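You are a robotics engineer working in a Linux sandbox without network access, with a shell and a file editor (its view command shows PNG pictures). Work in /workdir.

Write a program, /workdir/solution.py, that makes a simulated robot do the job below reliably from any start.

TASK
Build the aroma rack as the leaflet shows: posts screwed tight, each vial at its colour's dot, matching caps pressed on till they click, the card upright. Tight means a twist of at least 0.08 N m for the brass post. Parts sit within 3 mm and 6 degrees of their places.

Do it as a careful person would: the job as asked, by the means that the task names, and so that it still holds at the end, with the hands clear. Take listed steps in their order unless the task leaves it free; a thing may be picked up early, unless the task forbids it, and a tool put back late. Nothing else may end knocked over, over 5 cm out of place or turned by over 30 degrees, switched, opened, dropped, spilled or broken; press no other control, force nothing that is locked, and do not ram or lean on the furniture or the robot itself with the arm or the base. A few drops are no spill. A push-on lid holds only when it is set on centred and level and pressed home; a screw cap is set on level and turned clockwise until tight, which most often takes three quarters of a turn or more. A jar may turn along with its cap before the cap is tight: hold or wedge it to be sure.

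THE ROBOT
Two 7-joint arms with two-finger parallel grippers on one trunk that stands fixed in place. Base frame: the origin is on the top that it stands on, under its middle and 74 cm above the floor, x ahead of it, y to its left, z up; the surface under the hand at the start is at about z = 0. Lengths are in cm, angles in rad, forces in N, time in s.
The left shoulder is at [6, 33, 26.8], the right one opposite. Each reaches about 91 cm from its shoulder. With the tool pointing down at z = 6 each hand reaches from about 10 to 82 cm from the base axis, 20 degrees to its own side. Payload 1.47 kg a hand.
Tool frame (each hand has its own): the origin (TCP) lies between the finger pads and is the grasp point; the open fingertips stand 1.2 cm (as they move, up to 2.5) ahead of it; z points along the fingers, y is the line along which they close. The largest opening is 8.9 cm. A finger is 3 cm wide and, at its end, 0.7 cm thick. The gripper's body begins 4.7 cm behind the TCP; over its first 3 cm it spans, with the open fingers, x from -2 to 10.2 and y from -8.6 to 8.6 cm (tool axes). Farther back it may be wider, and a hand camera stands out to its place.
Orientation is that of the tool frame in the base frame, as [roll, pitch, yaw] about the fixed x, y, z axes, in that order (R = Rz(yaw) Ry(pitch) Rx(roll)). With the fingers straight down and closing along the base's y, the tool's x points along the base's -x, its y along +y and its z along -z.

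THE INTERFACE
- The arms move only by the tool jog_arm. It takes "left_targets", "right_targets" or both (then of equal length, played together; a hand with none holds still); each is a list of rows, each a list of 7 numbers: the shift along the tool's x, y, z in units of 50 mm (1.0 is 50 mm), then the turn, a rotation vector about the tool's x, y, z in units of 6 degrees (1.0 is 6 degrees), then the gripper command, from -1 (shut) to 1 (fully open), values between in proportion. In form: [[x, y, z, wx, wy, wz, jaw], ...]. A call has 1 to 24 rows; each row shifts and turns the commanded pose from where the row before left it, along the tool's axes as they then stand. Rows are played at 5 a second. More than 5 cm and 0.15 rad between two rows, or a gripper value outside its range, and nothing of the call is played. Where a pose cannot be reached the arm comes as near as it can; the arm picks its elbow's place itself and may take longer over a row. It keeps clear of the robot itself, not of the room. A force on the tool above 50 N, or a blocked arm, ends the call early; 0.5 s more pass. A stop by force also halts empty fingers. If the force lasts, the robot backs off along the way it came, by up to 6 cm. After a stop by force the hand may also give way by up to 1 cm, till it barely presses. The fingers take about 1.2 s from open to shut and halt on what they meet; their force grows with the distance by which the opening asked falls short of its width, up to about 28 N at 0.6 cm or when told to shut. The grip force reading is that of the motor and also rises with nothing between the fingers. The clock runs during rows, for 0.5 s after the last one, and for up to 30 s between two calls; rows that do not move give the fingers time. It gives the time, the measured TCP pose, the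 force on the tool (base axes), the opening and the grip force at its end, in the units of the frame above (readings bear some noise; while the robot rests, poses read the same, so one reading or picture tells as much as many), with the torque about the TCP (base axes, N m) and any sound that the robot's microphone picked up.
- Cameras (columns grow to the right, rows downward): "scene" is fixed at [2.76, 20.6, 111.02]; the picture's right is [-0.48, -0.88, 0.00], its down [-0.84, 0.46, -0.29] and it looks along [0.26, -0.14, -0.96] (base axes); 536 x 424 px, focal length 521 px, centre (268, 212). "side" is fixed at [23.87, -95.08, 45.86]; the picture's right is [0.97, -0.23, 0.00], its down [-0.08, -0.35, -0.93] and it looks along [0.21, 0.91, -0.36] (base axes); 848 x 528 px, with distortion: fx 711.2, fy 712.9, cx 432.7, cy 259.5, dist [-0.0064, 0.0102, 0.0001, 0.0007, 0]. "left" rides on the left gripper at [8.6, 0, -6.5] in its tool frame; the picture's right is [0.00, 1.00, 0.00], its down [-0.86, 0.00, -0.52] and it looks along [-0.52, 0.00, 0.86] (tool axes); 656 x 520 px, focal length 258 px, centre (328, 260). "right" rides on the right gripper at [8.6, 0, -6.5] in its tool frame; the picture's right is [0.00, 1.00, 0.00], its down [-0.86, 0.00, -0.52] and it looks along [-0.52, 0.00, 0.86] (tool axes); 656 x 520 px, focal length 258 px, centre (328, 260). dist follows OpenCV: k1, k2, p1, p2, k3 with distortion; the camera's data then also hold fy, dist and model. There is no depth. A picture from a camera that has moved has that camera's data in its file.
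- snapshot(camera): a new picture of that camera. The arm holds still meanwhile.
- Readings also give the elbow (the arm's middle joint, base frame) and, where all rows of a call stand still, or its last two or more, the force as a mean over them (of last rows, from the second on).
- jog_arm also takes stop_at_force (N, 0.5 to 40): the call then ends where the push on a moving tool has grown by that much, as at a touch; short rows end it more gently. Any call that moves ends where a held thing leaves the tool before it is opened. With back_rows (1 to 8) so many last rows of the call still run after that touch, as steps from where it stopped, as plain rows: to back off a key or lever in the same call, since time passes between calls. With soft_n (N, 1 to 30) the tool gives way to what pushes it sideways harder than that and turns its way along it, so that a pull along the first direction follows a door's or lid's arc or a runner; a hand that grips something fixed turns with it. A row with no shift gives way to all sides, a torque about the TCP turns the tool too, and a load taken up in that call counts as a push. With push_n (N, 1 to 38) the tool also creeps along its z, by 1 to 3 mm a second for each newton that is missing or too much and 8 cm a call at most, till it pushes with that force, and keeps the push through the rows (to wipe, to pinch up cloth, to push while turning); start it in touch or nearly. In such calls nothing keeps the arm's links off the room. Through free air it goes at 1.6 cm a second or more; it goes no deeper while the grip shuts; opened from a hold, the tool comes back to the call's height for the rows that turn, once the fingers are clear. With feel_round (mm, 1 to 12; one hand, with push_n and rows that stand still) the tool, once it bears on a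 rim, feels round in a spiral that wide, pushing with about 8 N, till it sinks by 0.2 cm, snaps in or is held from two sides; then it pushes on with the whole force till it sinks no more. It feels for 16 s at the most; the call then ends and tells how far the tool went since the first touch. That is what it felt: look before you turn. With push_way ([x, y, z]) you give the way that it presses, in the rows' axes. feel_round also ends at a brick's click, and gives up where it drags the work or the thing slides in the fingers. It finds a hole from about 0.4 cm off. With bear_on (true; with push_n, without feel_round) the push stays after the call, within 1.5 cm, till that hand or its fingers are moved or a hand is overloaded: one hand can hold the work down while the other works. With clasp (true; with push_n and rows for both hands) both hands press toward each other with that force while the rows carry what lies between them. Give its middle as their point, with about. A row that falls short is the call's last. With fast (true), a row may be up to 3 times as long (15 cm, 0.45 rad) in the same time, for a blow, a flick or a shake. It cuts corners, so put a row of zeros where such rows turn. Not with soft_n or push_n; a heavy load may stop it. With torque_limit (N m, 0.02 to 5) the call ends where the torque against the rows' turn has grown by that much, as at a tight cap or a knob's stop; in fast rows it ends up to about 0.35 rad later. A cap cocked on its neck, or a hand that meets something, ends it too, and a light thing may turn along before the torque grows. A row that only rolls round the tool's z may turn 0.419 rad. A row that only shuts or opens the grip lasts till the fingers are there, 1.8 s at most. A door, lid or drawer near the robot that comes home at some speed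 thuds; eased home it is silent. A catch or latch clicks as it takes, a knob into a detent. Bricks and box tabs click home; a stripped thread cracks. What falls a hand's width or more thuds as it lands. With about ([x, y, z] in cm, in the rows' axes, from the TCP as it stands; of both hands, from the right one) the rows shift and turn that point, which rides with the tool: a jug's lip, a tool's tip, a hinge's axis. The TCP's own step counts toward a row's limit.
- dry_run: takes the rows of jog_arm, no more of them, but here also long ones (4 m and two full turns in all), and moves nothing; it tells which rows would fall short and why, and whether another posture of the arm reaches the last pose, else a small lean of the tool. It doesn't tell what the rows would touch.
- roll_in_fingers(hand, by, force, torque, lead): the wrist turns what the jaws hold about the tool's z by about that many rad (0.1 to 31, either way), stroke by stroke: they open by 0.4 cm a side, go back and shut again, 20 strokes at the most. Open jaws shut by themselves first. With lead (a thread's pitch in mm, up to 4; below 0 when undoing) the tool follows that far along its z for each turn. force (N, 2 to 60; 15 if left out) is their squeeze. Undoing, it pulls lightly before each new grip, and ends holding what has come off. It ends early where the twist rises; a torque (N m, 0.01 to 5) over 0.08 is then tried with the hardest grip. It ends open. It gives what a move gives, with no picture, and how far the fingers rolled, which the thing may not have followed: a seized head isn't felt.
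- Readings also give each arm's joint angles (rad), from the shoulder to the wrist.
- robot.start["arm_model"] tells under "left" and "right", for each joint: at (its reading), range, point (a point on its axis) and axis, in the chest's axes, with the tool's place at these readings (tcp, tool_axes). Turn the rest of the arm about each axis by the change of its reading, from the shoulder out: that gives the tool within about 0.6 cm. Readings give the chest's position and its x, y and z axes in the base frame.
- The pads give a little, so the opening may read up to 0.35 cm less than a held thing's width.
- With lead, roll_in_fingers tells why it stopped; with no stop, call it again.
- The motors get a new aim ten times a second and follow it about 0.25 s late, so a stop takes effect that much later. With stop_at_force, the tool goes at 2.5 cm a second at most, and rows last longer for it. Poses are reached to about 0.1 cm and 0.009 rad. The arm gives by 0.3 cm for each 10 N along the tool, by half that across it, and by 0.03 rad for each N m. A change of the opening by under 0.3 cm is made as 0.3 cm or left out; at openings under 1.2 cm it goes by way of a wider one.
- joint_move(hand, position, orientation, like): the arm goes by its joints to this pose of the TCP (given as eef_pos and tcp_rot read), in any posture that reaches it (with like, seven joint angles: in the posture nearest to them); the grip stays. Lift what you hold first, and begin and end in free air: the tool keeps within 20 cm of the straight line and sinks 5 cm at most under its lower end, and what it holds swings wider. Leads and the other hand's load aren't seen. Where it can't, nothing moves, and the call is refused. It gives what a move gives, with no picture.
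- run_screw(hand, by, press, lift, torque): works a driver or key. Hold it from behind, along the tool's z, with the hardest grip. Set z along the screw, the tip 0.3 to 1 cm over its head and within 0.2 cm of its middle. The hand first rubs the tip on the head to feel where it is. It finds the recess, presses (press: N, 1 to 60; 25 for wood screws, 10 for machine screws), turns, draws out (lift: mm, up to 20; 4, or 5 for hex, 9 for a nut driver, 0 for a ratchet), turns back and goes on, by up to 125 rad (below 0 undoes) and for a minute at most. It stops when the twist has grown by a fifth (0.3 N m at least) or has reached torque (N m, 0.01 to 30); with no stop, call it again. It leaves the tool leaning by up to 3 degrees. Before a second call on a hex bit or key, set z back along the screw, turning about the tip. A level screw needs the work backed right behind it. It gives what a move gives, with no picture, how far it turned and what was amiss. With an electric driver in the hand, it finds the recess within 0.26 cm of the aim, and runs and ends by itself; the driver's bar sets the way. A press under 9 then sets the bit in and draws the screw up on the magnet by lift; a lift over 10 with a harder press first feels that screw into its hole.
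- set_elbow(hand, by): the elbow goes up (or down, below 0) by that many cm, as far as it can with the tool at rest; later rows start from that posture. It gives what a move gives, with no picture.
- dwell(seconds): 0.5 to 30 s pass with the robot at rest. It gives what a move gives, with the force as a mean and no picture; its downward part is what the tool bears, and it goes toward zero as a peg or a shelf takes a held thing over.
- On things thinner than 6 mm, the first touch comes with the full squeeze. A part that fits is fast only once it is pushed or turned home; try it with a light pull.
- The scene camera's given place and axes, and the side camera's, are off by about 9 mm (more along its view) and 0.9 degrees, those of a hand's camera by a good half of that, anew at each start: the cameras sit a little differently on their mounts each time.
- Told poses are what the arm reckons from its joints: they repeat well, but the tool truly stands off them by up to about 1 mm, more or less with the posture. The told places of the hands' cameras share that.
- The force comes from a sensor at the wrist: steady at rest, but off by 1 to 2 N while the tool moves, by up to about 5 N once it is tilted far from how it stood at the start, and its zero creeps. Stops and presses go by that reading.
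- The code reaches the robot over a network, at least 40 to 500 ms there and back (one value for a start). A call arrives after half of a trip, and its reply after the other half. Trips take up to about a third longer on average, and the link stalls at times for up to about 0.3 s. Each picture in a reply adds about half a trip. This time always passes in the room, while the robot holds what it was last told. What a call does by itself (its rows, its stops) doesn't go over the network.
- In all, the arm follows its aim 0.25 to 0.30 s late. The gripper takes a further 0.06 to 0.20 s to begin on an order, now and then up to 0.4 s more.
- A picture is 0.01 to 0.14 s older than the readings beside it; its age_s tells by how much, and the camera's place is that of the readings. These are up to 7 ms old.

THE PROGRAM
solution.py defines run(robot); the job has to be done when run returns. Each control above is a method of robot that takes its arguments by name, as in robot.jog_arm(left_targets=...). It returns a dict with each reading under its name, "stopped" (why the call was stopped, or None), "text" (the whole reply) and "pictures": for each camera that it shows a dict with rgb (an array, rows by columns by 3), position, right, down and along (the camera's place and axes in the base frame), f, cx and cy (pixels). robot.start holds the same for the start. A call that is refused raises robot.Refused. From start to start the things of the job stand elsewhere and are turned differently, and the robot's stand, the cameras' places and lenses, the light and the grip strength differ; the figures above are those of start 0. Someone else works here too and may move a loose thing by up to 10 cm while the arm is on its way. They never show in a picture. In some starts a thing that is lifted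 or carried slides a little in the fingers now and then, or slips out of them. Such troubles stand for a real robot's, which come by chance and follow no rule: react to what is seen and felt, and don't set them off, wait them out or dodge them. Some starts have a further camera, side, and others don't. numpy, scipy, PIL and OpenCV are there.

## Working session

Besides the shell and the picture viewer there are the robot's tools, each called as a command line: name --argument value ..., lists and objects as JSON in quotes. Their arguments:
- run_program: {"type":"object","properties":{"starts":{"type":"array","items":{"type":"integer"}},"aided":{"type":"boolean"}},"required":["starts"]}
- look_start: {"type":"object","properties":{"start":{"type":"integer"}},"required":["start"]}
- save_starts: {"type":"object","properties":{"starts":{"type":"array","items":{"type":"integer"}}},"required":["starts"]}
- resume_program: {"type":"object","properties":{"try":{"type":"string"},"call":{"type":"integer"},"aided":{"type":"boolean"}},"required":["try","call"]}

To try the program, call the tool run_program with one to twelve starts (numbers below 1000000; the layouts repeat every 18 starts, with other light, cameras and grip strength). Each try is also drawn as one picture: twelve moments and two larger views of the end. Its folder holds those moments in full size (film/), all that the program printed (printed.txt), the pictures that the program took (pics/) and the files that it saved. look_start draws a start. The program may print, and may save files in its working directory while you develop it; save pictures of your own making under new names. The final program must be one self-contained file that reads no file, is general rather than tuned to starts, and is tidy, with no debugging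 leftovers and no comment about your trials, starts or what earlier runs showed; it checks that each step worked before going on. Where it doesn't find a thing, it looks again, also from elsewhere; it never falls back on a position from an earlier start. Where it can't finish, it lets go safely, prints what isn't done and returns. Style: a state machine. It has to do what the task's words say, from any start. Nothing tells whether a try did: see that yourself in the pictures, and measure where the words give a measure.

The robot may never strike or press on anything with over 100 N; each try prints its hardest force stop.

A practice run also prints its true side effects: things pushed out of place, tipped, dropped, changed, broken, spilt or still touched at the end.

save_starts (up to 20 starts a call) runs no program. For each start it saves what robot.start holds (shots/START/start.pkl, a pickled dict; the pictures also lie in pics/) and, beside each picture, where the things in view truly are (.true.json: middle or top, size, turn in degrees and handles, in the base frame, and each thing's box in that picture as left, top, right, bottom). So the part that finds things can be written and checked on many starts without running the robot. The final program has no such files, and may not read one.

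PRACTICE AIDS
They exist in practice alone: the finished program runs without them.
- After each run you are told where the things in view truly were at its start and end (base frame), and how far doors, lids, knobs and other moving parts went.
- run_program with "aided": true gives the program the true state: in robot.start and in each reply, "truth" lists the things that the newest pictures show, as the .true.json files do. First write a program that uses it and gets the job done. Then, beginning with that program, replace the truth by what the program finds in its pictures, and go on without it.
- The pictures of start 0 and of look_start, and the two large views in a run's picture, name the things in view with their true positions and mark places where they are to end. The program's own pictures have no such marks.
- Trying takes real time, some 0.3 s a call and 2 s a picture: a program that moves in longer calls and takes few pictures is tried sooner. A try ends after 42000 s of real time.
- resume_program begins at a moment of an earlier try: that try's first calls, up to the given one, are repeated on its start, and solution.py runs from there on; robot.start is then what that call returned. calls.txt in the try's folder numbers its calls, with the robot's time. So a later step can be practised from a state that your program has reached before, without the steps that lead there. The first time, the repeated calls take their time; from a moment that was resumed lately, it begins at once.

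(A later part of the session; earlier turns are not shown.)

View /workdir/v/a.png

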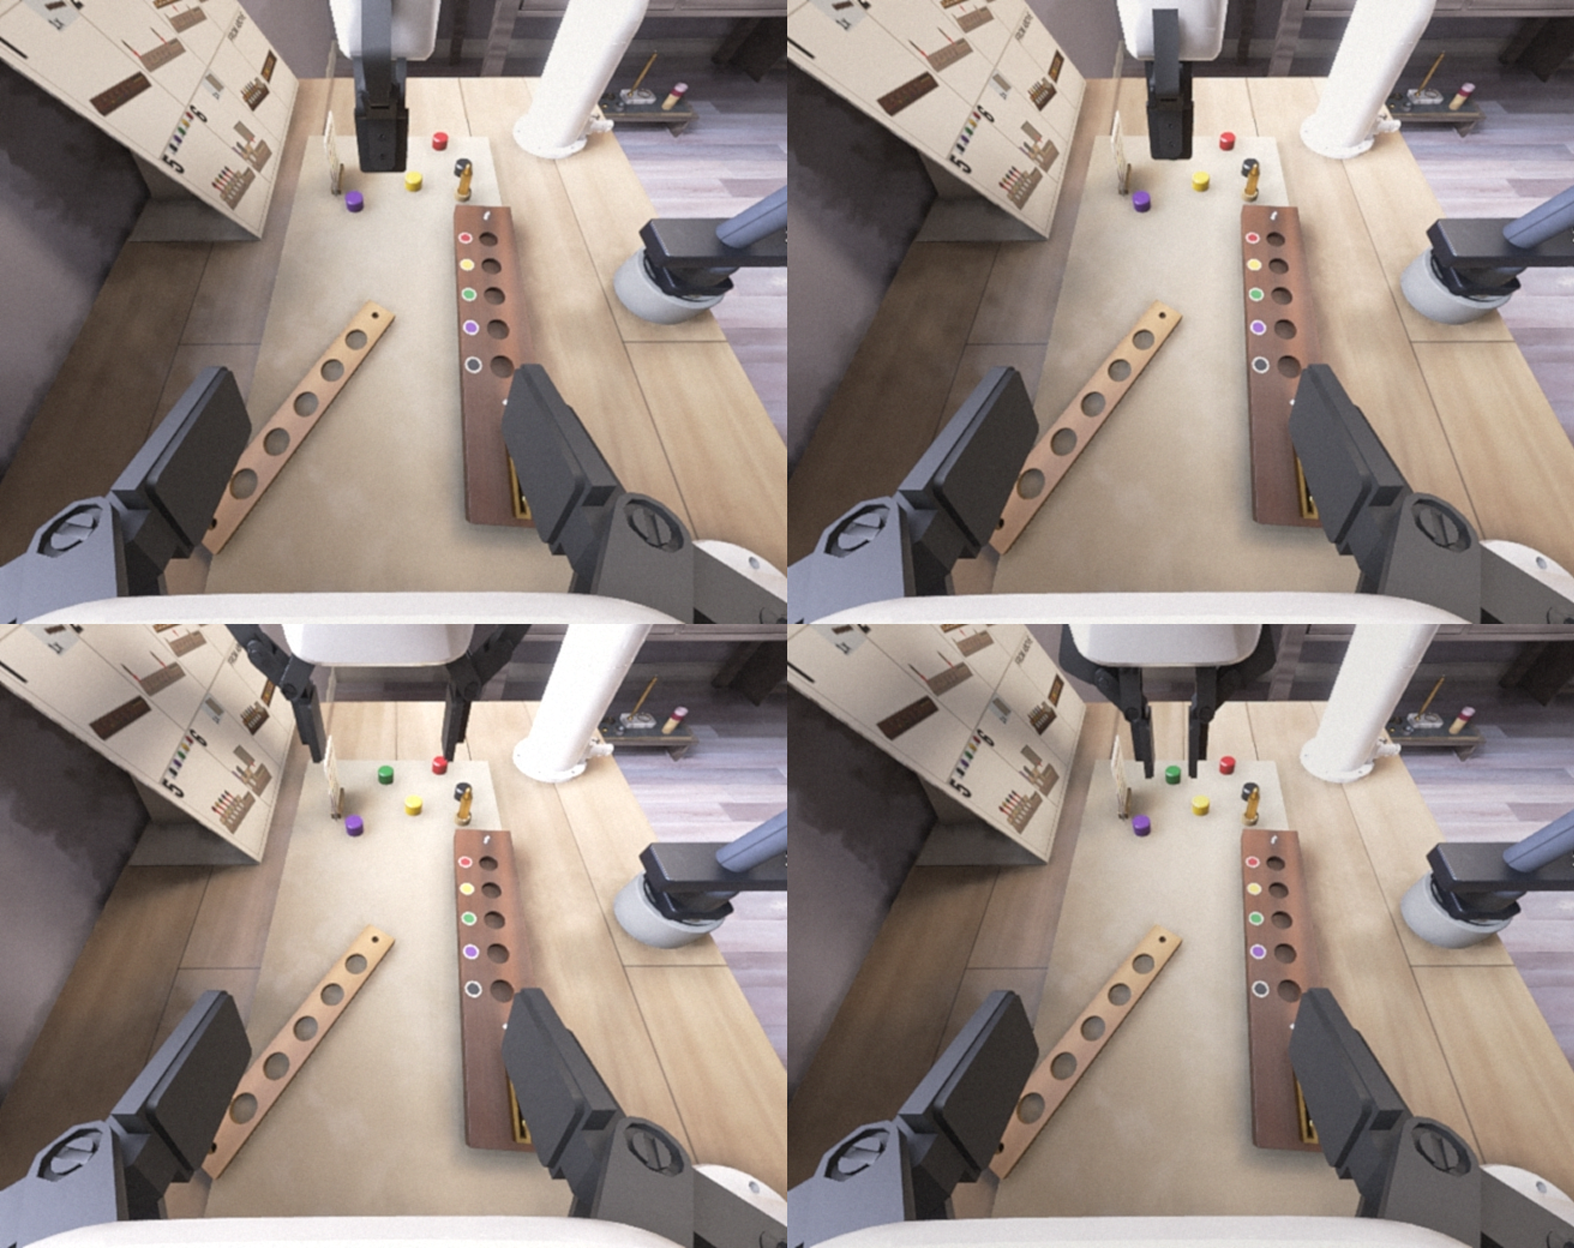

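```bash
cd /workdir; cat > dev/viz.py <<'EOF'
import numpy as np, cv2
def proj(pic,P):
    P=np.asarray(P,float)-pic['position']
    x,y,z=P@pic['right'],P@pic['down'],P@pic['along']
    return np.stack([pic['cx']+pic['f']*x/z,pic['cy']+pic.get('fy',pic['f'])*y/z],-1)
def ortho(pic,o,ex,ey,xr,yr,res=0.02,grid=1,pr=None):
    xs=np.arange(xr[0],xr[1],res); ys=np.arange(yr[0],yr[1],res)
    P=np.array(o,float)+xs[None,:,None]*np.array(ex,float)+ys[:,None,None]*np.array(ey,float)
    uv=(pr(P) if pr else proj(pic,P)-0.5).astype(np.float32)
    rgb=pic['rgb'] if isinstance(pic,dict) else pic
    im=cv2.remap(np.ascontiguousarray(rgb[:,:,::-1]),uv[...,0],uv[...,1],cv2.INTER_CUBIC)
    if grid:
        ov=im.copy()
        for x in np.arange(np.ceil(xr[0]/grid)*grid,xr[1],grid):
            c=int(round((x-xr[0])/res)); cv2.line(ov,(c,0),(c,im.shape[0]),(0,255,255),1); cv2.putText(im,f'{x:g}',(c+1,12),0,0.4,(0,0,255));cv2.putText(ov,f'{x:g}',(c+1,12),0,0.4,(0,0,255))
        for y in np.arange(np.ceil(yr[0]/grid)*grid,yr[1],grid):
            c=int(round((y-yr[0])/res)); cv2.line(ov,(0,c),(im.shape[1],c),(0,255,255),1); cv2.putText(im,f'{y:g}',(1,c-1),0,0.4,(0,0,255));cv2.putText(ov,f'{y:g}',(1,c-1),0,0.4,(0,0,255))
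        im=cv2.addWeighted(im,0.65,ov,0.35,0)
    return im
def tile(ims,n):
    h=max(i.shape[0] for i in ims); w=max(i.shape[1] for i in ims)
    ims=[cv2.copyMakeBorder(i,0,h-i.shape[0],0,w-i.shape[1],cv2.BORDER_CONSTANT) for i in ims]
    while len(ims)%n: ims.append(np.zeros_like(ims[0]))
    return np.vstack([np.hstack(ims[i:i+n]) for i in range(0,len(ims),n)])
EOF
python3 -c "
import sys; sys.path.insert(0,'dev')
from viz import *; import pickle
L=pickle.load(open('runs/003_start0/log.pkl','rb'))
ims=[]
for i in (8,10):
    ims.append(ortho(L[i]['pic'],[35,-2+1.0,22],[-1,0,0],[0,0,-1],(-10,10),(-8,4),0.028))
ims.append(ortho(L[4]['pic'],[35,-2+2.0,22],[-1,0,0],[0,0,-1],(-10,10),(-8,4),0.028))
ims.append(ortho(L[11]['pic'],[35,-2+1.0,22],[-1,0,0],[0,0,-1],(-10,10),(-8,4),0.028))
cv2.imwrite('v/a.png',tile([cv2.convertScaleAbs(i,alpha=1.3,beta=20) for i in ims],2))
"
```

```text
(no output)
```

View /workdir/v/a.png

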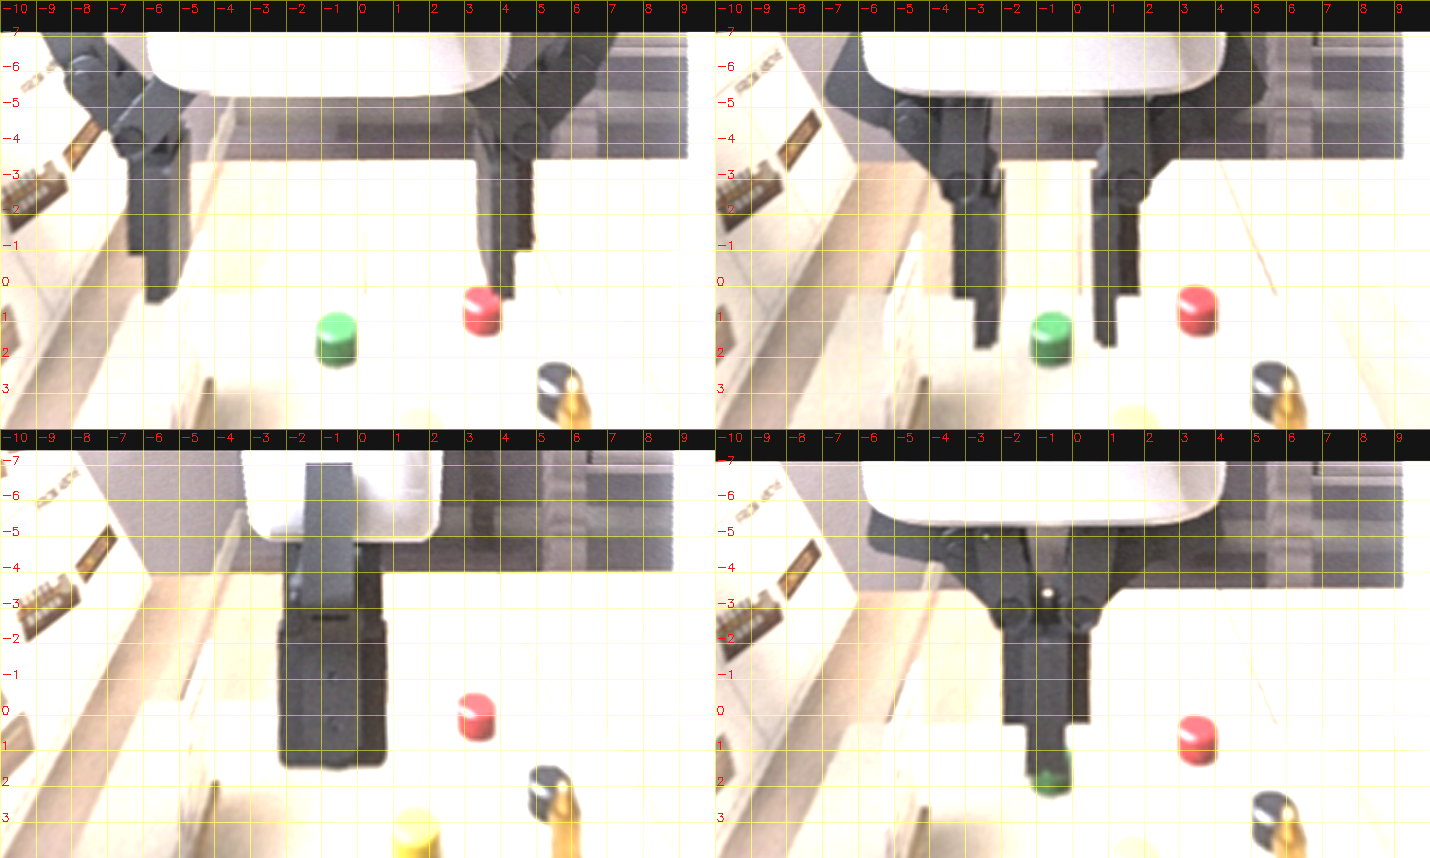

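```bash
cd /workdir; python3 -c "
import sys; sys.path.insert(0,'dev')
from viz import *; import pickle
L=pickle.load(open('runs/003_start0/log.pkl','rb'))
a=np.radians(86); ex=np.array([np.cos(a),np.sin(a),0]); ey=np.array([np.sin(a),-np.cos(a),0])
ims=[ortho(L[13]['pic'],[22.7,6.3,3.1],ex,ey,(-21,21),(-6,6),0.025),ortho(L[12]['pic'],[22.7,6.3,3.1],ex,ey,(-21,21),(-6,6),0.025)]
a=np.radians(56); ex=np.array([np.cos(a),np.sin(a),0]); ey=np.array([np.sin(a),-np.cos(a),0])
ims.append(ortho(L[13]['pic'],[43.6,14.7,1.8],ex,ey,(-21,21),(-4,4),0.025))
cv2.imwrite('v/a.png',np.vstack(ims))
cv2.imwrite('v/b.png',tile([L[i]['pic']['rgb'][:,:,::-1] for i in (19,20,21,26,27,28)],3))
"
```

```text
(no output)
```

View /workdir/v/a.png

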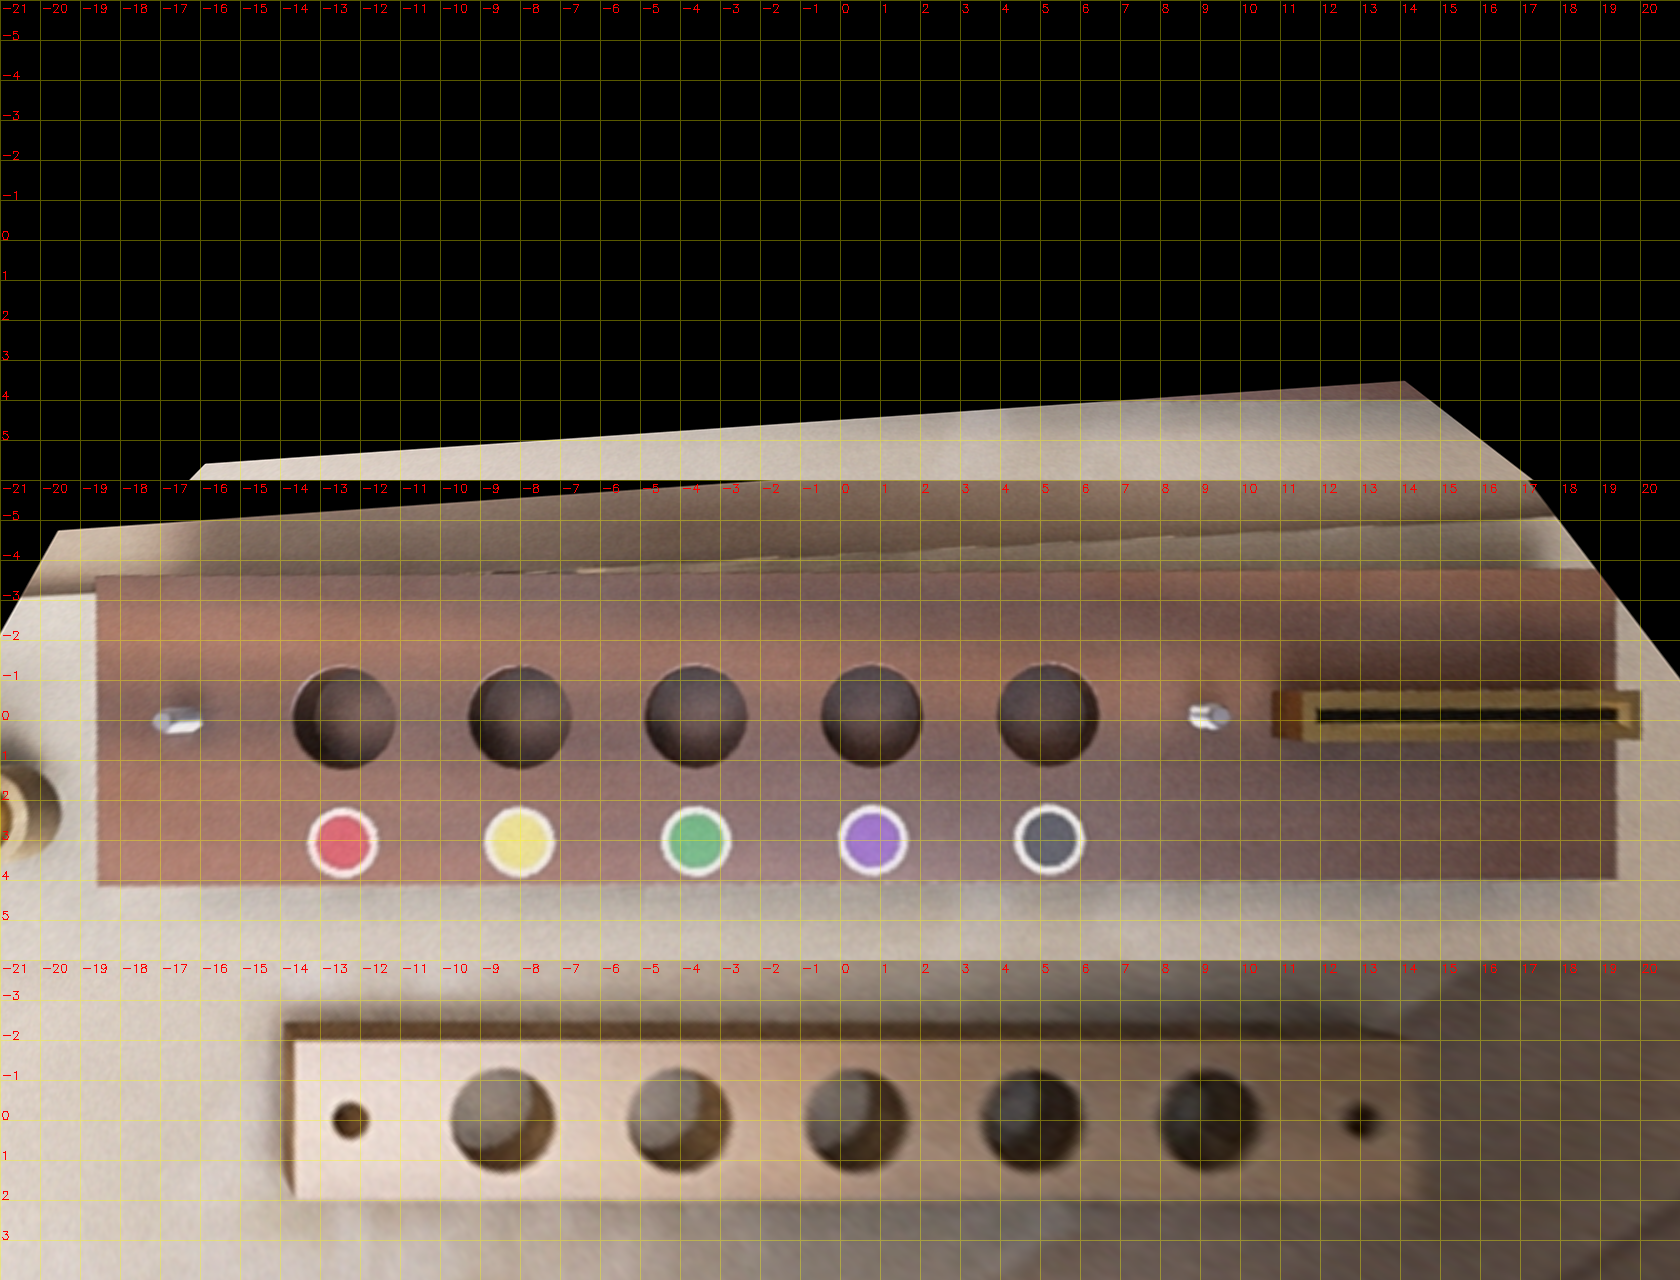

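View /workdir/v/b.png

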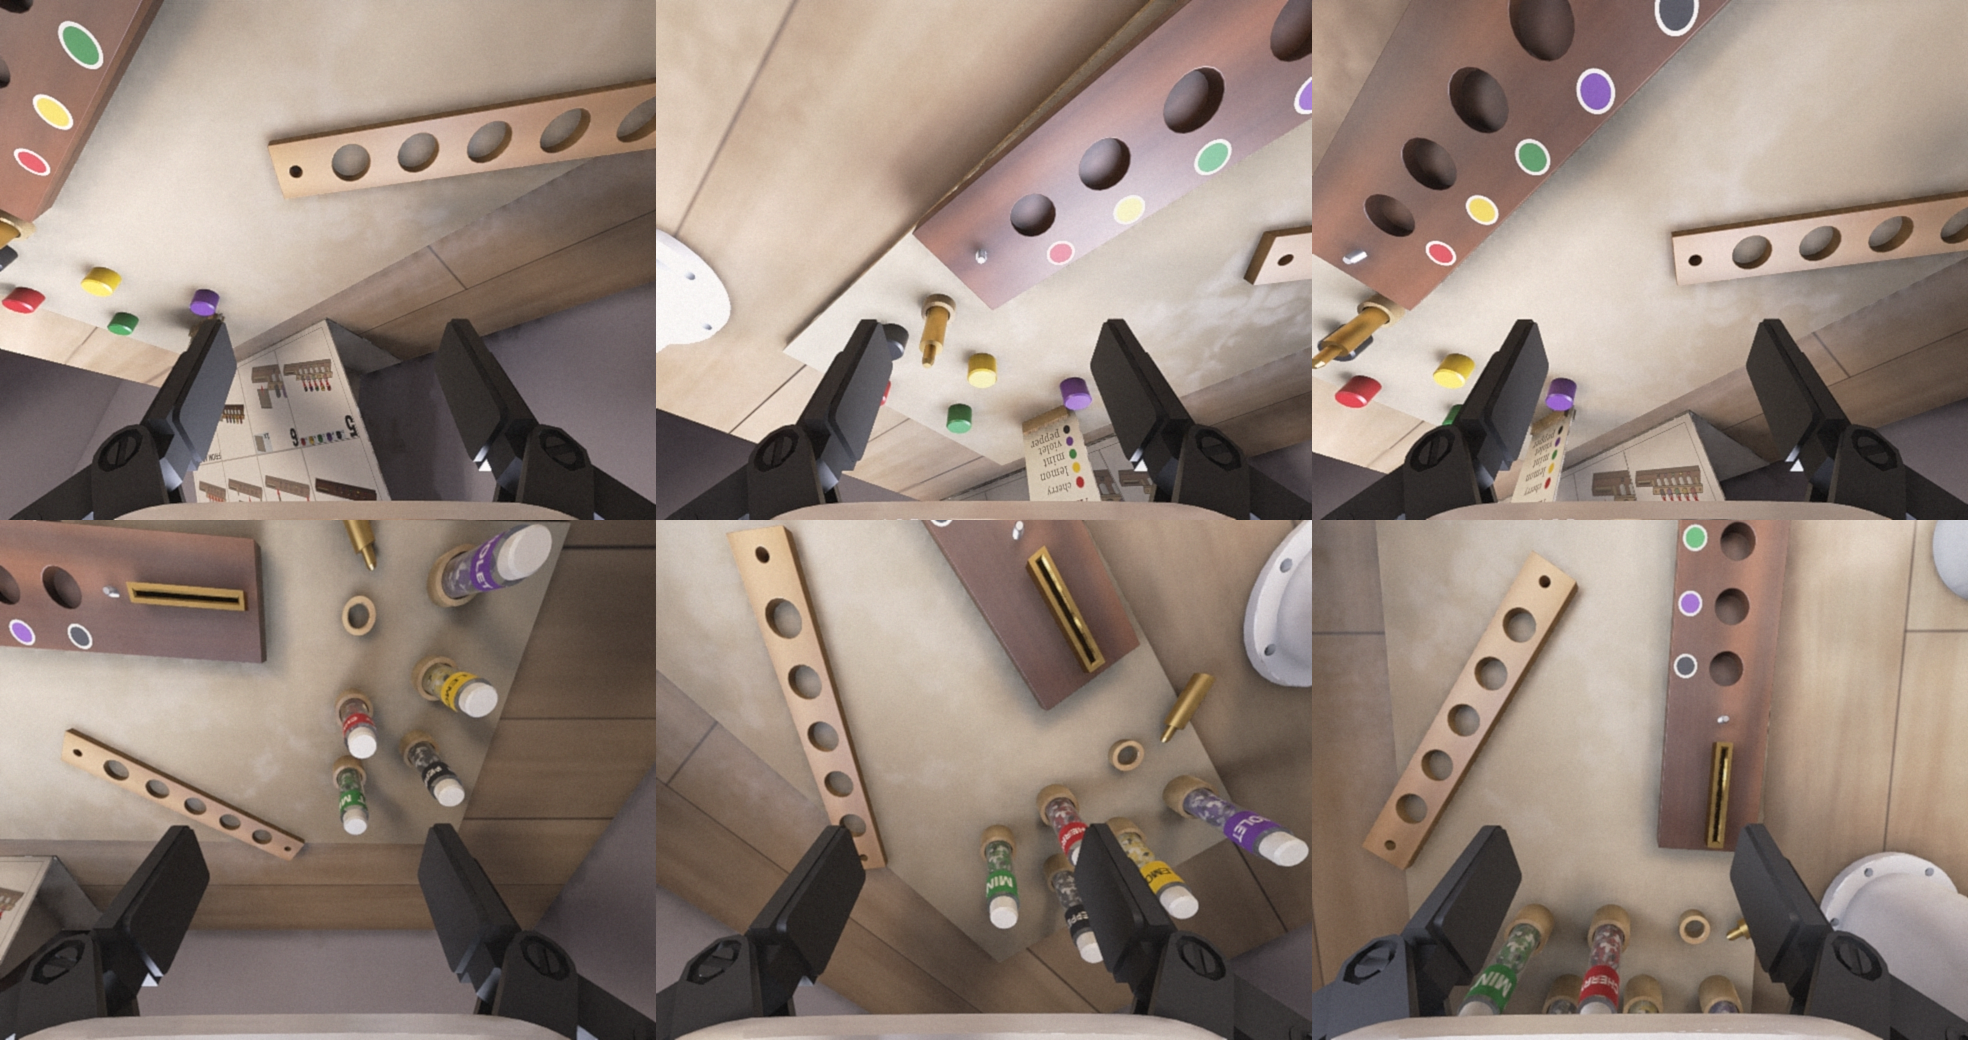

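```bash
cd /workdir; mkdir -p src; cat > src/a_head.py <<'EOF'
"""Builds the aroma rack: base, posts, rail, vials, caps and card, in the leaflet's order.

Lengths are in cm, angles in rad, forces in N.  A pose is a 4 x 4 matrix in the base frame.
"""
import itertools
import math

import cv2
import numpy as np
from scipy.optimize import linear_sum_assignment
from scipy.spatial.transform import Rotation

HANDS = ("left", "right")
OTHER = {"left": "right", "right": "left"}
EX, EY, EZ = np.eye(3)
DEG = math.pi / 180


# ---------------------------------------------------------------------------------------------
# Geometry
# ---------------------------------------------------------------------------------------------

def turn(vector):
    return Rotation.from_rotvec(vector).as_matrix()


def turn_vector(matrix):
    return Rotation.from_matrix(matrix).as_rotvec()


def pose(position=(0, 0, 0), rotation=None):
    result = np.eye(4)
    result[:3, 3] = position
    if rotation is not None:
        result[:3, :3] = rotation
    return result


def flat_pose(x, y, z, yaw=0.0):
    return pose((x, y, z), turn(EZ * yaw))


def inverse(frame):
    return pose(-frame[:3, :3].T @ frame[:3, 3], frame[:3, :3].T)


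def apply(frame, points):
    return np.asarray(points, float) @ frame[:3, :3].T + frame[:3, 3]


def shifted(frame, shift):
    result = np.array(frame)
    result[..., :3, 3] += shift
    return result


def twist(step):
    """The pose of a small step given as shift and rotation vector."""
    return pose(step[:3], turn(step[3:]))


def unit(vector):
    vector = np.asarray(vector, float)
    return vector / np.maximum(np.linalg.norm(vector, axis=-1, keepdims=True), 1e-9)


def length(vector):
    return float(np.linalg.norm(vector))


def wrap(angle):
    return (angle + math.pi) % (2 * math.pi) - math.pi


def heading(vector):
    return math.atan2(vector[1], vector[0])


def level(angle):
    return np.array([math.cos(angle), math.sin(angle), 0.0])


def angle_between(a, b):
    return math.acos(np.clip(unit(a) @ unit(b), -1, 1))


def align(a, b):
    """The shortest rotation that takes direction a to direction b."""
    axis = np.cross(a, b)
    if length(axis) < 1e-9:
        axis = np.cross(a, EX if abs(unit(a)[0]) < 0.9 else EY)
    return turn(unit(axis) * angle_between(a, b))


def axis_pose(position, axis):
    return pose(position, align(EZ, axis))


def tool_down(yaw, pitch=0.0, roll=0.0):
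    """Fingers down, camera toward yaw; pitch > 0 lowers the camera, roll leans over a finger."""
    return turn(EZ * yaw) @ np.diag([1.0, -1.0, -1.0]) @ turn(-EY * pitch) @ turn(EX * roll)


def gap(a, b):
    """Distance and angle between two poses."""
    return length(a[:3, 3] - b[:3, 3]), length(turn_vector(a[:3, :3].T @ b[:3, :3]))


def between(a, b, share):
    step = turn_vector(a[:3, :3].T @ b[:3, :3]) * share
    return pose(a[:3, 3] + (b[:3, 3] - a[:3, 3]) * share, a[:3, :3] @ turn(step))

EOF
cat > dev/t1.py <<'EOF'
import sys,pickle; sys.path.insert(0,'/workdir/src')
from a_head import *
L=pickle.load(open('runs/003_start0/log.pkl','rb'))
for l in L:
    s=l['state']
    h='right' if l['tag']=='geo' and l['cam']=='right' or l['tag'].startswith('fing') else 'left'
    print(h,s[h+'_eef_pos'],s[h+'_tcp_rot'],s[h+'_joint angles'])
for s in range(18):
    d=pickle.load(open(f'shots/{s}/start.pkl','rb'))
    print(s,d['left_joint angles'],d['right_joint angles'],[(c,round(p['f']),p['rgb'].shape[:2],'dist' in p) for c,p in d['pictures'].items() if c in('left','right')], d['chest position'])
EOF
python3 dev/t1.py | tail -38
```

```text
left [34.95, 20.02, 24.98] [-3.141, -1.033, -1.571] [0.627, -0.702, -0.77, 2.719, 0.654, 1.079, -1.93]
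left [34.95, 20.03, 24.98] [-3.141, -1.033, -1.571] [0.627, -0.702, -0.77, 2.719, 0.654, 1.079, -1.93]
right [30.04, 5.0, 16.03] [-3.141, 0.002, -3.14] [2.738, -0.951, -1.443, 2.149, -0.981, 1.339, -1.428]
right [33.06, 5.01, 18.02] [3.14, 0.538, 3.141] [2.704, -0.681, -1.374, 2.302, -1.304, 1.288, -1.176]
right [25.0, 1.94, 15.99] [3.14, 0.0, -2.267] [2.649, -1.066, -1.302, 2.321, -1.026, 1.408, -2.162]
right [24.06, -2.06, 15.99] [-3.14, 0.005, -1.394] [2.557, -1.262, -1.204, 2.44, -1.098, 1.553, -2.978]
right [23.4, -0.55, 15.46] [3.138, 0.007, -1.096] [3.005, -2.025, -0.965, 2.368, -1.485, 2.3, -3.065]
right [26.16, -0.51, 17.45] [3.14, 0.351, -1.794] [2.538, -1.855, -1.105, 2.602, -1.524, 1.763, -2.564]
right [29.67, 0.4, 17.46] [3.14, -0.258, 3.091] [2.686, -1.457, -1.253, 2.11, -1.049, 1.726, -1.342]
right [39.45, 5.0, 14.5] [-3.142, 0.26, 2.394] [2.943, -1.161, -1.492, 1.901, -1.323, 1.71, -0.695]
right [22.33, -10.46, 10.48] [3.142, 0.0, 2.394] [2.241, -1.45, -1.237, 2.751, -1.216, 1.585, -0.522]
right [33.91, 1.94, 10.43] [3.14, 0.0, 2.394] [2.693, -1.347, -1.44, 2.183, -1.314, 1.546, -0.648]
right [49.94, -10.19, 13.47] [3.138, 0.44, 2.393] [2.534, -1.157, -1.477, 2.091, -1.515, 1.712, -0.92]
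right [17.52, -24.21, 15.32] [3.137, 0.026, 2.393] [1.649, -1.813, -0.71, 3.028, -0.757, 1.911, -0.831]
right [19.52, -17.84, 10.3] [-3.141, -0.502, 2.391] [1.456, -1.679, -1.405, 2.937, -0.976, 1.492, -1.122]
right [21.14, -27.56, 16.44] [-3.142, -0.154, 2.395] [1.311, -1.752, -0.857, 2.915, -0.75, 1.847, -1.22]
left [32.9, 29.89, 20.1] [-3.136, -0.002, -3.14] [0.78, -0.831, -0.583, 2.691, -0.44, 1.225, -2.62]
left [34.97, 24.85, 16.12] [-3.138, -0.182, -2.269] [0.75, -0.51, -0.564, 2.649, -0.115, 1.012, -1.948]
left [29.99, 21.85, 14.13] [3.138, -0.44, -1.569] [0.571, -0.784, -0.501, 2.972, 0.12, 0.81, -1.463]
left [26.97, 29.88, 18.14] [-3.133, 0.435, -3.133] [0.897, -1.88, -0.55, 3.159, -0.88, 1.58, -2.281]
0 [0.894, -0.578, -0.487, 2.164, -0.258, 1.503, -2.649] [0.452, 0.084, 0.195, 1.562, -0.016, 1.497, -2.492] [('right', 258, (520, 656), False), ('left', 258, (520, 656), False)] [-0.0, -0.0, 26.81]
1 [1.422, -0.693, -0.874, 2.264, -0.52, 1.391, -2.361] [0.846, -0.276, -0.18, 2.044, -0.051, 1.37, -2.457] [('right', 258, (520, 656), False), ('left', 258, (520, 656), False)] [-0.0, 0.01, 26.8]
2 [1.799, -0.716, -1.421, 1.847, -0.712, 1.459, -2.618] [0.848, -0.312, -0.197, 2.04, -0.061, 1.412, -2.471] [('right', 258, (520, 656), False), ('left', 258, (520, 656), False)] [-0.01, -0.01, 26.8]
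3 [1.213, -0.595, -0.517, 2.175, -0.281, 1.501, -2.347] [0.466, -0.058, 0.073, 2.009, 0.005, 1.19, -2.606] [('right', 258, (520, 656), False), ('left', 258, (520, 656), False)] [0.0, -0.0, 26.79]
4 [0.874, -0.166, -0.367, 2.037, -0.061, 1.26, -2.613] [1.52, -0.796, -0.902, 2.11, -0.597, 1.592, -2.36] [('right', 258, (520, 656), False), ('left', 258, (520, 656), False)] [-0.0, -0.0, 26.8]
5 [0.559, -0.136, 0.154, 1.941, 0.021, 1.335, -2.435] [1.26, -0.977, -0.665, 2.234, -0.546, 1.742, -2.396] [('right', 258, (520, 656), False), ('left', 258, (520, 656), False)] [0.01, 0.0, 26.82]
6 [0.696, -0.222, -0.024, 1.97, -0.005, 1.393, -2.468] [1.288, -0.726, -0.724, 2.166, -0.456, 1.564, -2.435] [('right', 258, (520, 656), False), ('left', 258, (520, 656), False)] [-0.01, -0.01, 26.81]
7 [0.7, -0.155, 0.007, 2.066, 0.002, 1.229, -2.438] [-1.019, -0.496, 0.747, 2.154, 0.337, 1.379, 2.738] [('right', 258, (520, 656), False), ('left', 258, (520, 656), False)] [0.01, 0.01, 26.79]
8 [1.283, -0.586, -1.012, 2.176, -0.503, 1.337, -2.656] [0.836, -0.33, -0.192, 2.058, -0.063, 1.408, -2.478] [('right', 258, (520, 656), False), ('left', 258, (520, 656), False)] [0.02, 0.0, 26.82]
9 [1.346, -0.67, -0.756, 2.11, -0.44, 1.557, -2.423] [0.482, -0.035, 0.072, 1.993, 0.002, 1.185, -2.59] [('right', 258, (520, 656), False), ('left', 258, (520, 656), False)] [0.01, -0.0, 26.79]
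10 [0.644, -0.398, -0.295, 2.332, -0.12, 1.194, -2.728] [0.853, -0.321, -0.202, 2.011, -0.065, 1.447, -2.473] [('right', 258, (520, 656), False), ('left', 258, (520, 656), False)] [0.01, 0.01, 26.81]
11 [1.073, -0.469, -0.422, 2.204, -0.19, 1.375, -2.414] [1.403, -0.536, -0.864, 2.213, -0.41, 1.318, -2.417] [('right', 258, (520, 656), False), ('left', 258, (520, 656), False)] [-0.0, -0.0, 26.8]
12 [0.649, -0.258, 0.0, 2.049, 0.0, 1.347, -2.494] [1.295, -0.733, -0.796, 2.309, -0.501, 1.417, -2.41] [('right', 258, (520, 656), False), ('left', 258, (520, 656), False)] [0.0, -0.01, 26.8]
13 [0.894, -0.353, -0.25, 2.131, -0.087, 1.354, -2.464] [1.098, -0.562, -0.429, 2.121, -0.225, 1.541, -2.409] [('right', 258, (520, 656), False), ('left', 258, (520, 656), False)] [-0.01, 0.0, 26.78]
14 [1.07, -0.449, -0.398, 2.072, -0.169, 1.491, -2.421] [1.124, -0.508, -0.443, 2.089, -0.211, 1.52, -2.402] [('right', 258, (520, 656), False), ('left', 258, (520, 656), False)] [0.01, 0.0, 26.81]
15 [-0.834, -0.714, 0.504, 2.325, 0.323, 1.471, 2.67] [0.494, 0.01, 0.094, 1.941, -0.002, 1.189, -2.553] [('right', 258, (520, 656), False), ('left', 258, (520, 656), False)] [-0.01, -0.0, 26.79]
16 [-1.777, -0.731, 0.482, 2.192, 0.314, 1.621, 1.751] [0.663, -0.124, 0.061, 1.89, 0.007, 1.375, -2.417] [('right', 258, (520, 656), False), ('left', 258, (520, 656), False)] [0.01, -0.01, 26.78]
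17 [1.445, -0.773, -0.789, 2.122, -0.52, 1.614, -2.347] [0.782, -0.246, -0.113, 2.082, -0.03, 1.304, -2.461] [('right', 258, (520, 656), False), ('left', 258, (520, 656), False)] [0.01, 0.01, 26.78]
```

```bash
cd /workdir; cat > src/b_arm.py <<'EOF'

# ---------------------------------------------------------------------------------------------
# The robot's body: kinematics and covering spheres
# ---------------------------------------------------------------------------------------------

OPEN = 8.9
# Spheres of each link with all joints at zero, from the arm's foot: link, x, y, z, radius.
LINK_SPHERES = np.array([
    (1, 0, 0.5, 20, 4.9), (1, 0, 1.5, 26.7, 5.4),
    (2, 0, 8.0, 26.7, 5.2), (2, 0, 8.0, 32.5, 4.8), (2, 0, 4.5, 38, 4.9), (2, 0, 0.5, 41, 4.9),
    (2, 0, 0, 45, 4.7), (3, 1.5, -0.5, 50.5, 4.8), (3, 5.25, -1.5, 56, 5.0),
    (4, 5.25, -7.5, 56, 4.8), (4, 8.5, -7.5, 51, 4.5), (4, 12, -4.5, 46, 4.5),
    (4, 13, -0.5, 43.5, 4.5), (4, 13, 0, 39, 4.3), (5, 13, 0.5, 34.5, 4.4),
    (5, 13, 4.5, 29, 3.8), (5, 13, 6.5, 25, 3.5), (5, 13, 6.5, 21.75, 3.9),
    (6, 13, 0.5, 21.75, 4.3), (6, 17, 0, 22.5, 4.2), (6, 20.6, 0, 23, 4.4), (6, 20.6, 0, 18, 4.2),
    (6, 20.6, 0, 14.5, 4.2)], float)
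FOOT_RADIUS, COLUMN_RADIUS = 6.4, 4.9


def reach_of_tips(opening):
    """How far the fingertips stand ahead of the TCP: they swing on 5.5 cm links."""
    return math.sqrt(5.5 ** 2 - (opening / 2 - 0.89) ** 2) - 3.01


def hand_spheres(opening):
    """Spheres (x, y, z, radius) that cover gripper and camera in the tool frame."""
    tip, pad = reach_of_tips(opening), opening / 2
    finger = [(x, pad + 0.32, tip - back, 0.33) for x in np.linspace(-1.2, 1.2, 5)
              for back in (0.33, 0.8, 1.3)]
    finger += [(x, pad + y, tip - 0.05, 0.05) for x in (-1.45, 1.45) for y in (0.05, 0.6)]
    finger += [(x, pad + 1.1, tip - 1.65, 0.15) for x in (-1.4, -0.5, 0.5, 1.4)]
    finger += [(x, pad + 0.62, tip - back, 0.65) for x in (-0.95, 0, 0.95) for back in (2.1, 3, 3.9)]
    finger += [(0, pad + 1.3, tip - 5.2, 1.4), (0, pad + 2.9, tip - 6.3, 1.2),
               (0, pad + 3.9, tip - 7.2, 1.1)]
    spheres = finger + [(x, -y, z, r) for x, y, z, r in finger]
    spheres += [(x, y, -6.1, 1.5) for x in (-1.2, 1.2) for y in (-3.7, -1.25, 1.25, 3.7)]
    spheres += [(0, y, z, 3.7) for y in (-1.7, 1.7) for z in (-9.5, -13)]
    spheres += [(8.8, y, -6.9, 1.9) for y in (-0.6, 0.6)] + [(6.6, 0, -8.4, 1.0), (4.6, 0, -9.8, 1.0)]
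    return np.array(spheres)


class Arm:
    """Kinematics of one arm; every method takes a batch of postures or poses."""

    def __init__(self, model, chest):
        self.zero = np.array(model["at"], float)
        self.low, self.high = np.array(model["range"], float).T
        self.point = np.array(model["point"], float) + chest
        self.axis = unit(model["axis"])
        axes = Rotation.from_matrix(np.array(model["tool_axes"], float).T).as_matrix()
        self.tcp = pose(np.array(model["tcp"], float) + chest, axes)
        self.cross = np.array([np.cross(axis, -np.eye(3)) for axis in self.axis])
        links = self.links(np.zeros((1, 7)))[0]
        self.point = np.array([apply(f, p) for f, p in zip(links, self.point)])
        self.axis = np.array([f[:3, :3] @ a for f, a in zip(links, self.axis)])
        self.cross = np.array([np.cross(axis, -np.eye(3)) for axis in self.axis])
        self.tcp, self.zero = links[7] @ self.tcp, np.zeros(7)
        self.foot = self.point[0] * (1, 1, 0)
        self.sense = float(np.sign(self.axis[0, 2]))
        self.link_of = LINK_SPHERES[:, 0].astype(int)
        self.centres = LINK_SPHERES[:, 1:4] + self.foot

    def links(self, postures):
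        """How each link has moved from the zero posture, the fixed foot first."""
        angles = (np.asarray(postures, float) - self.zero)[..., None, None]
        turns = np.eye(3) + np.sin(angles) * self.cross + (1 - np.cos(angles)) * (self.cross @ self.cross)
        steps = np.zeros(turns.shape[:2] + (4, 4))
        steps[..., :3, :3], steps[..., 3, 3] = turns, 1
        steps[..., :3, 3] = self.point - (turns @ self.point[:, :, None])[..., 0]
        frames = [np.broadcast_to(np.eye(4), steps[:, 0].shape)]
        for joint in range(7):
            frames.append(frames[-1] @ steps[:, joint])
        return np.stack(frames, 1)

    def tool(self, postures):
        return self.links(postures)[:, 7] @ self.tcp

    def spheres(self, postures):
        """The links' spheres (x, y, z, radius) in the base frame."""
        frames = self.links(postures)[:, self.link_of]
        centres = (frames[..., :3, :3] @ self.centres[:, :, None])[..., 0] + frames[..., :3, 3]
        radii = np.broadcast_to(LINK_SPHERES[:, 4:], centres.shape[:2] + (1,))
        return np.concatenate([centres, radii], -1)

    def guess(self, targets):
        """Elbow-up postures that point the arm at the targets with the wrist rolled to suit."""
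        wrists = targets[:, :3, 3] - 22 * targets[:, :3, 2] - self.foot
        bearing = np.arctan2(wrists[:, 1], wrists[:, 0])
        postures = np.tile([0, -0.2, 0, 2.2, 0, 1.1, 0], (len(targets), 1))
        postures[:, 0] = bearing * self.sense
        upright = self.tool(postures)
        step = np.swapaxes(upright[:, :3, :3], 1, 2) @ targets[:, :3, :3]
        roll = np.arctan2(step[:, 1, 0] - step[:, 0, 1], step[:, 0, 0] + step[:, 1, 1])
        postures[:, 6] = roll * np.sign(self.axis[6] @ self.tcp[:3, 2])
        return np.clip(postures, self.low + 0.1, self.high - 0.1)

    def solve(self, targets, seeds, rounds=30, margin=0.06, settle=0.0):
        """Damped least squares from the seeds; gives the postures and which of them arrived."""
        postures = np.array(np.broadcast_to(seeds, (len(targets), 7)), float)
        low, high = self.low + margin, self.high - margin
        for count in range(rounds + 1):
            frames = self.links(postures)
            tools = frames[:, 7] @ self.tcp
            spin = Rotation.from_matrix(targets[:, :3, :3] @ np.swapaxes(tools[:, :3, :3], 1, 2))
            error = np.hstack([(targets[:, :3, 3] - tools[:, :3, 3]) / 30, spin.as_rotvec()])
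            size = np.linalg.norm(error, axis=1)
            if count == rounds or (size.max() < 2e-4 and not settle):
                return postures, size < 3e-3
            axes = (frames[:, :7, :3, :3] @ self.axis[:, :, None])[..., 0]
            points = (frames[:, :7, :3, :3] @ self.point[:, :, None])[..., 0] + frames[:, :7, :3, 3]
            levers = np.cross(axes, tools[:, None, :3, 3] - points) / 30
            jacobian = np.concatenate([levers, axes], -1)
            push = (jacobian @ error[:, :, None])[..., 0]
            jacobian *= ~(((postures <= low) & (push < 0)) | ((postures >= high) & (push > 0)))[..., None]
            normal = np.swapaxes(jacobian, 1, 2) @ jacobian
            normal += (1e-4 + 0.05 * size ** 2)[:, None, None] * np.eye(6)
            drift = np.zeros_like(postures)
            if count < rounds - 5:
                drift[:, 2] = -settle * postures[:, 2]
            error -= (drift[:, None] @ jacobian)[:, 0]
            step = drift + (jacobian @ np.linalg.solve(normal, error[:, :, None]))[..., 0]
            step /= np.maximum(1, np.abs(step).max(1, keepdims=True) / 0.5)
            postures = np.clip(postures + step, low, high)

EOF
cat > dev/build.sh <<'EOF'
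#!/bin/bash
cd /workdir; cat src/[a-y]_*.py > dev/lib.py
if [ -n "$1" ]; then cat dev/lib.py $1 > solution.py; else cat dev/lib.py src/z_*.py > solution.py; fi
EOF
chmod +x dev/build.sh; cat src/[a-y]_*.py > dev/lib.py
cat > dev/t2.py <<'EOF'
import sys,pickle; sys.path.insert(0,'/workdir/dev')
from lib import *; import viz
ims=[]
for s,cam in ((1,'side'),(17,'side'),(7,'scene'),(14,'scene')):
    d=pickle.load(open(f'shots/{s}/start.pkl','rb'))
    pic=d['pictures'][cam]; K=1.5 if cam=='side' else 1.7
    im=cv2.resize(pic['rgb'][:,:,::-1],None,fx=K,fy=K,interpolation=cv2.INTER_CUBIC); im=(im*0.8).astype(np.uint8)
    for h in HANDS:
        a=Arm(d['arm_model'][h],np.array(d['chest position']))
        if s==1: print(a.point.round(2),a.axis.round(3),a.tcp.round(2))
        q=np.array([d[h+'_joint angles']])
        T=a.tool(q)[0]
        hs=hand_spheres(8.9); hs=hs[hs[:,3]>0.9]
        S=np.vstack([a.spheres(q)[0],np.c_[apply(T,hs[:,:3]),hs[:,3]]])
        for p in S:
            uv=viz.proj(pic,p[:3])*K; r=p[3]*pic['f']/((p[:3]-pic['position'])@pic['along'])*K
            cv2.circle(im,tuple(int(v) for v in uv),int(r),(0,0,255) if h=='left' else (255,0,0),1)
    ims.append(im[:, :910] if cam=='scene' else im[:720,100:1010])
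cv2.imwrite('v/a.png',viz.tile(ims,2))
EOF
python3 dev/t2.py
```

```text
[[  6.    33.01  26.8 ]
 [  6.    33.01  26.8 ]
 [  6.    33.01  56.1 ]
 [ 11.25  33.01  56.1 ]
 [  3.5   33.01  90.34]
 [  3.5   33.01  90.34]
 [ -4.1   33.02 100.04]] [[ 0.  0. -1.]
 [-0.  1.  0.]
 [ 0. -0. -1.]
 [-0.  1. -0.]
 [ 0. -0. -1.]
 [-0.  1. -0.]
 [-0.  0. -1.]] [[ -1.     0.     0.    -4.11]
 [ -0.    -1.    -0.    33.02]
 [  0.    -0.     1.   115.02]
 [  0.     0.     0.     1.  ]]
[[  6.   -32.99  26.8 ]
 [  6.   -32.99  26.8 ]
 [  6.   -32.99  56.1 ]
 [ 11.25 -32.99  56.1 ]
 [  3.49 -32.98  90.35]
 [  3.49 -32.98  90.35]
 [ -4.11 -32.99 100.05]] [[ 0.  0.  1.]
 [ 0.  1.  0.]
 [ 0. -0.  1.]
 [-0.  1. -0.]
 [-0.  0.  1.]
 [-0.  1.  0.]
 [ 0.  0.  1.]] [[ -1.     0.     0.    -4.1 ]
 [ -0.    -1.     0.   -33.  ]
 [  0.     0.     1.   115.03]
 [  0.     0.     0.     1.  ]]Traceback (most recent call last):
  File "/workdir/dev/t2.py", line 17, in <module>
    cv2.circle(im,tuple(int(v) for v in uv),int(r),(0,0,255) if h=='left' else (255,0,0),1)
    ~~~~~~~~~~^^^^^^^^^^^^^^^^^^^^^^^^^^^^^^^^^^^^^^^^^^^^^^^^^^^^^^^^^^^^^^^^^^^^^^^^^^^^^
cv2.error: OpenCV(4.12.0) /io/opencv/modules/imgproc/src/drawing.cpp:1912: error: (-215:Assertion failed) radius >= 0 && thickness <= MAX_THICKNESS && 0 <= shift && shift <= XY_SHIFT in function 'circle'
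```

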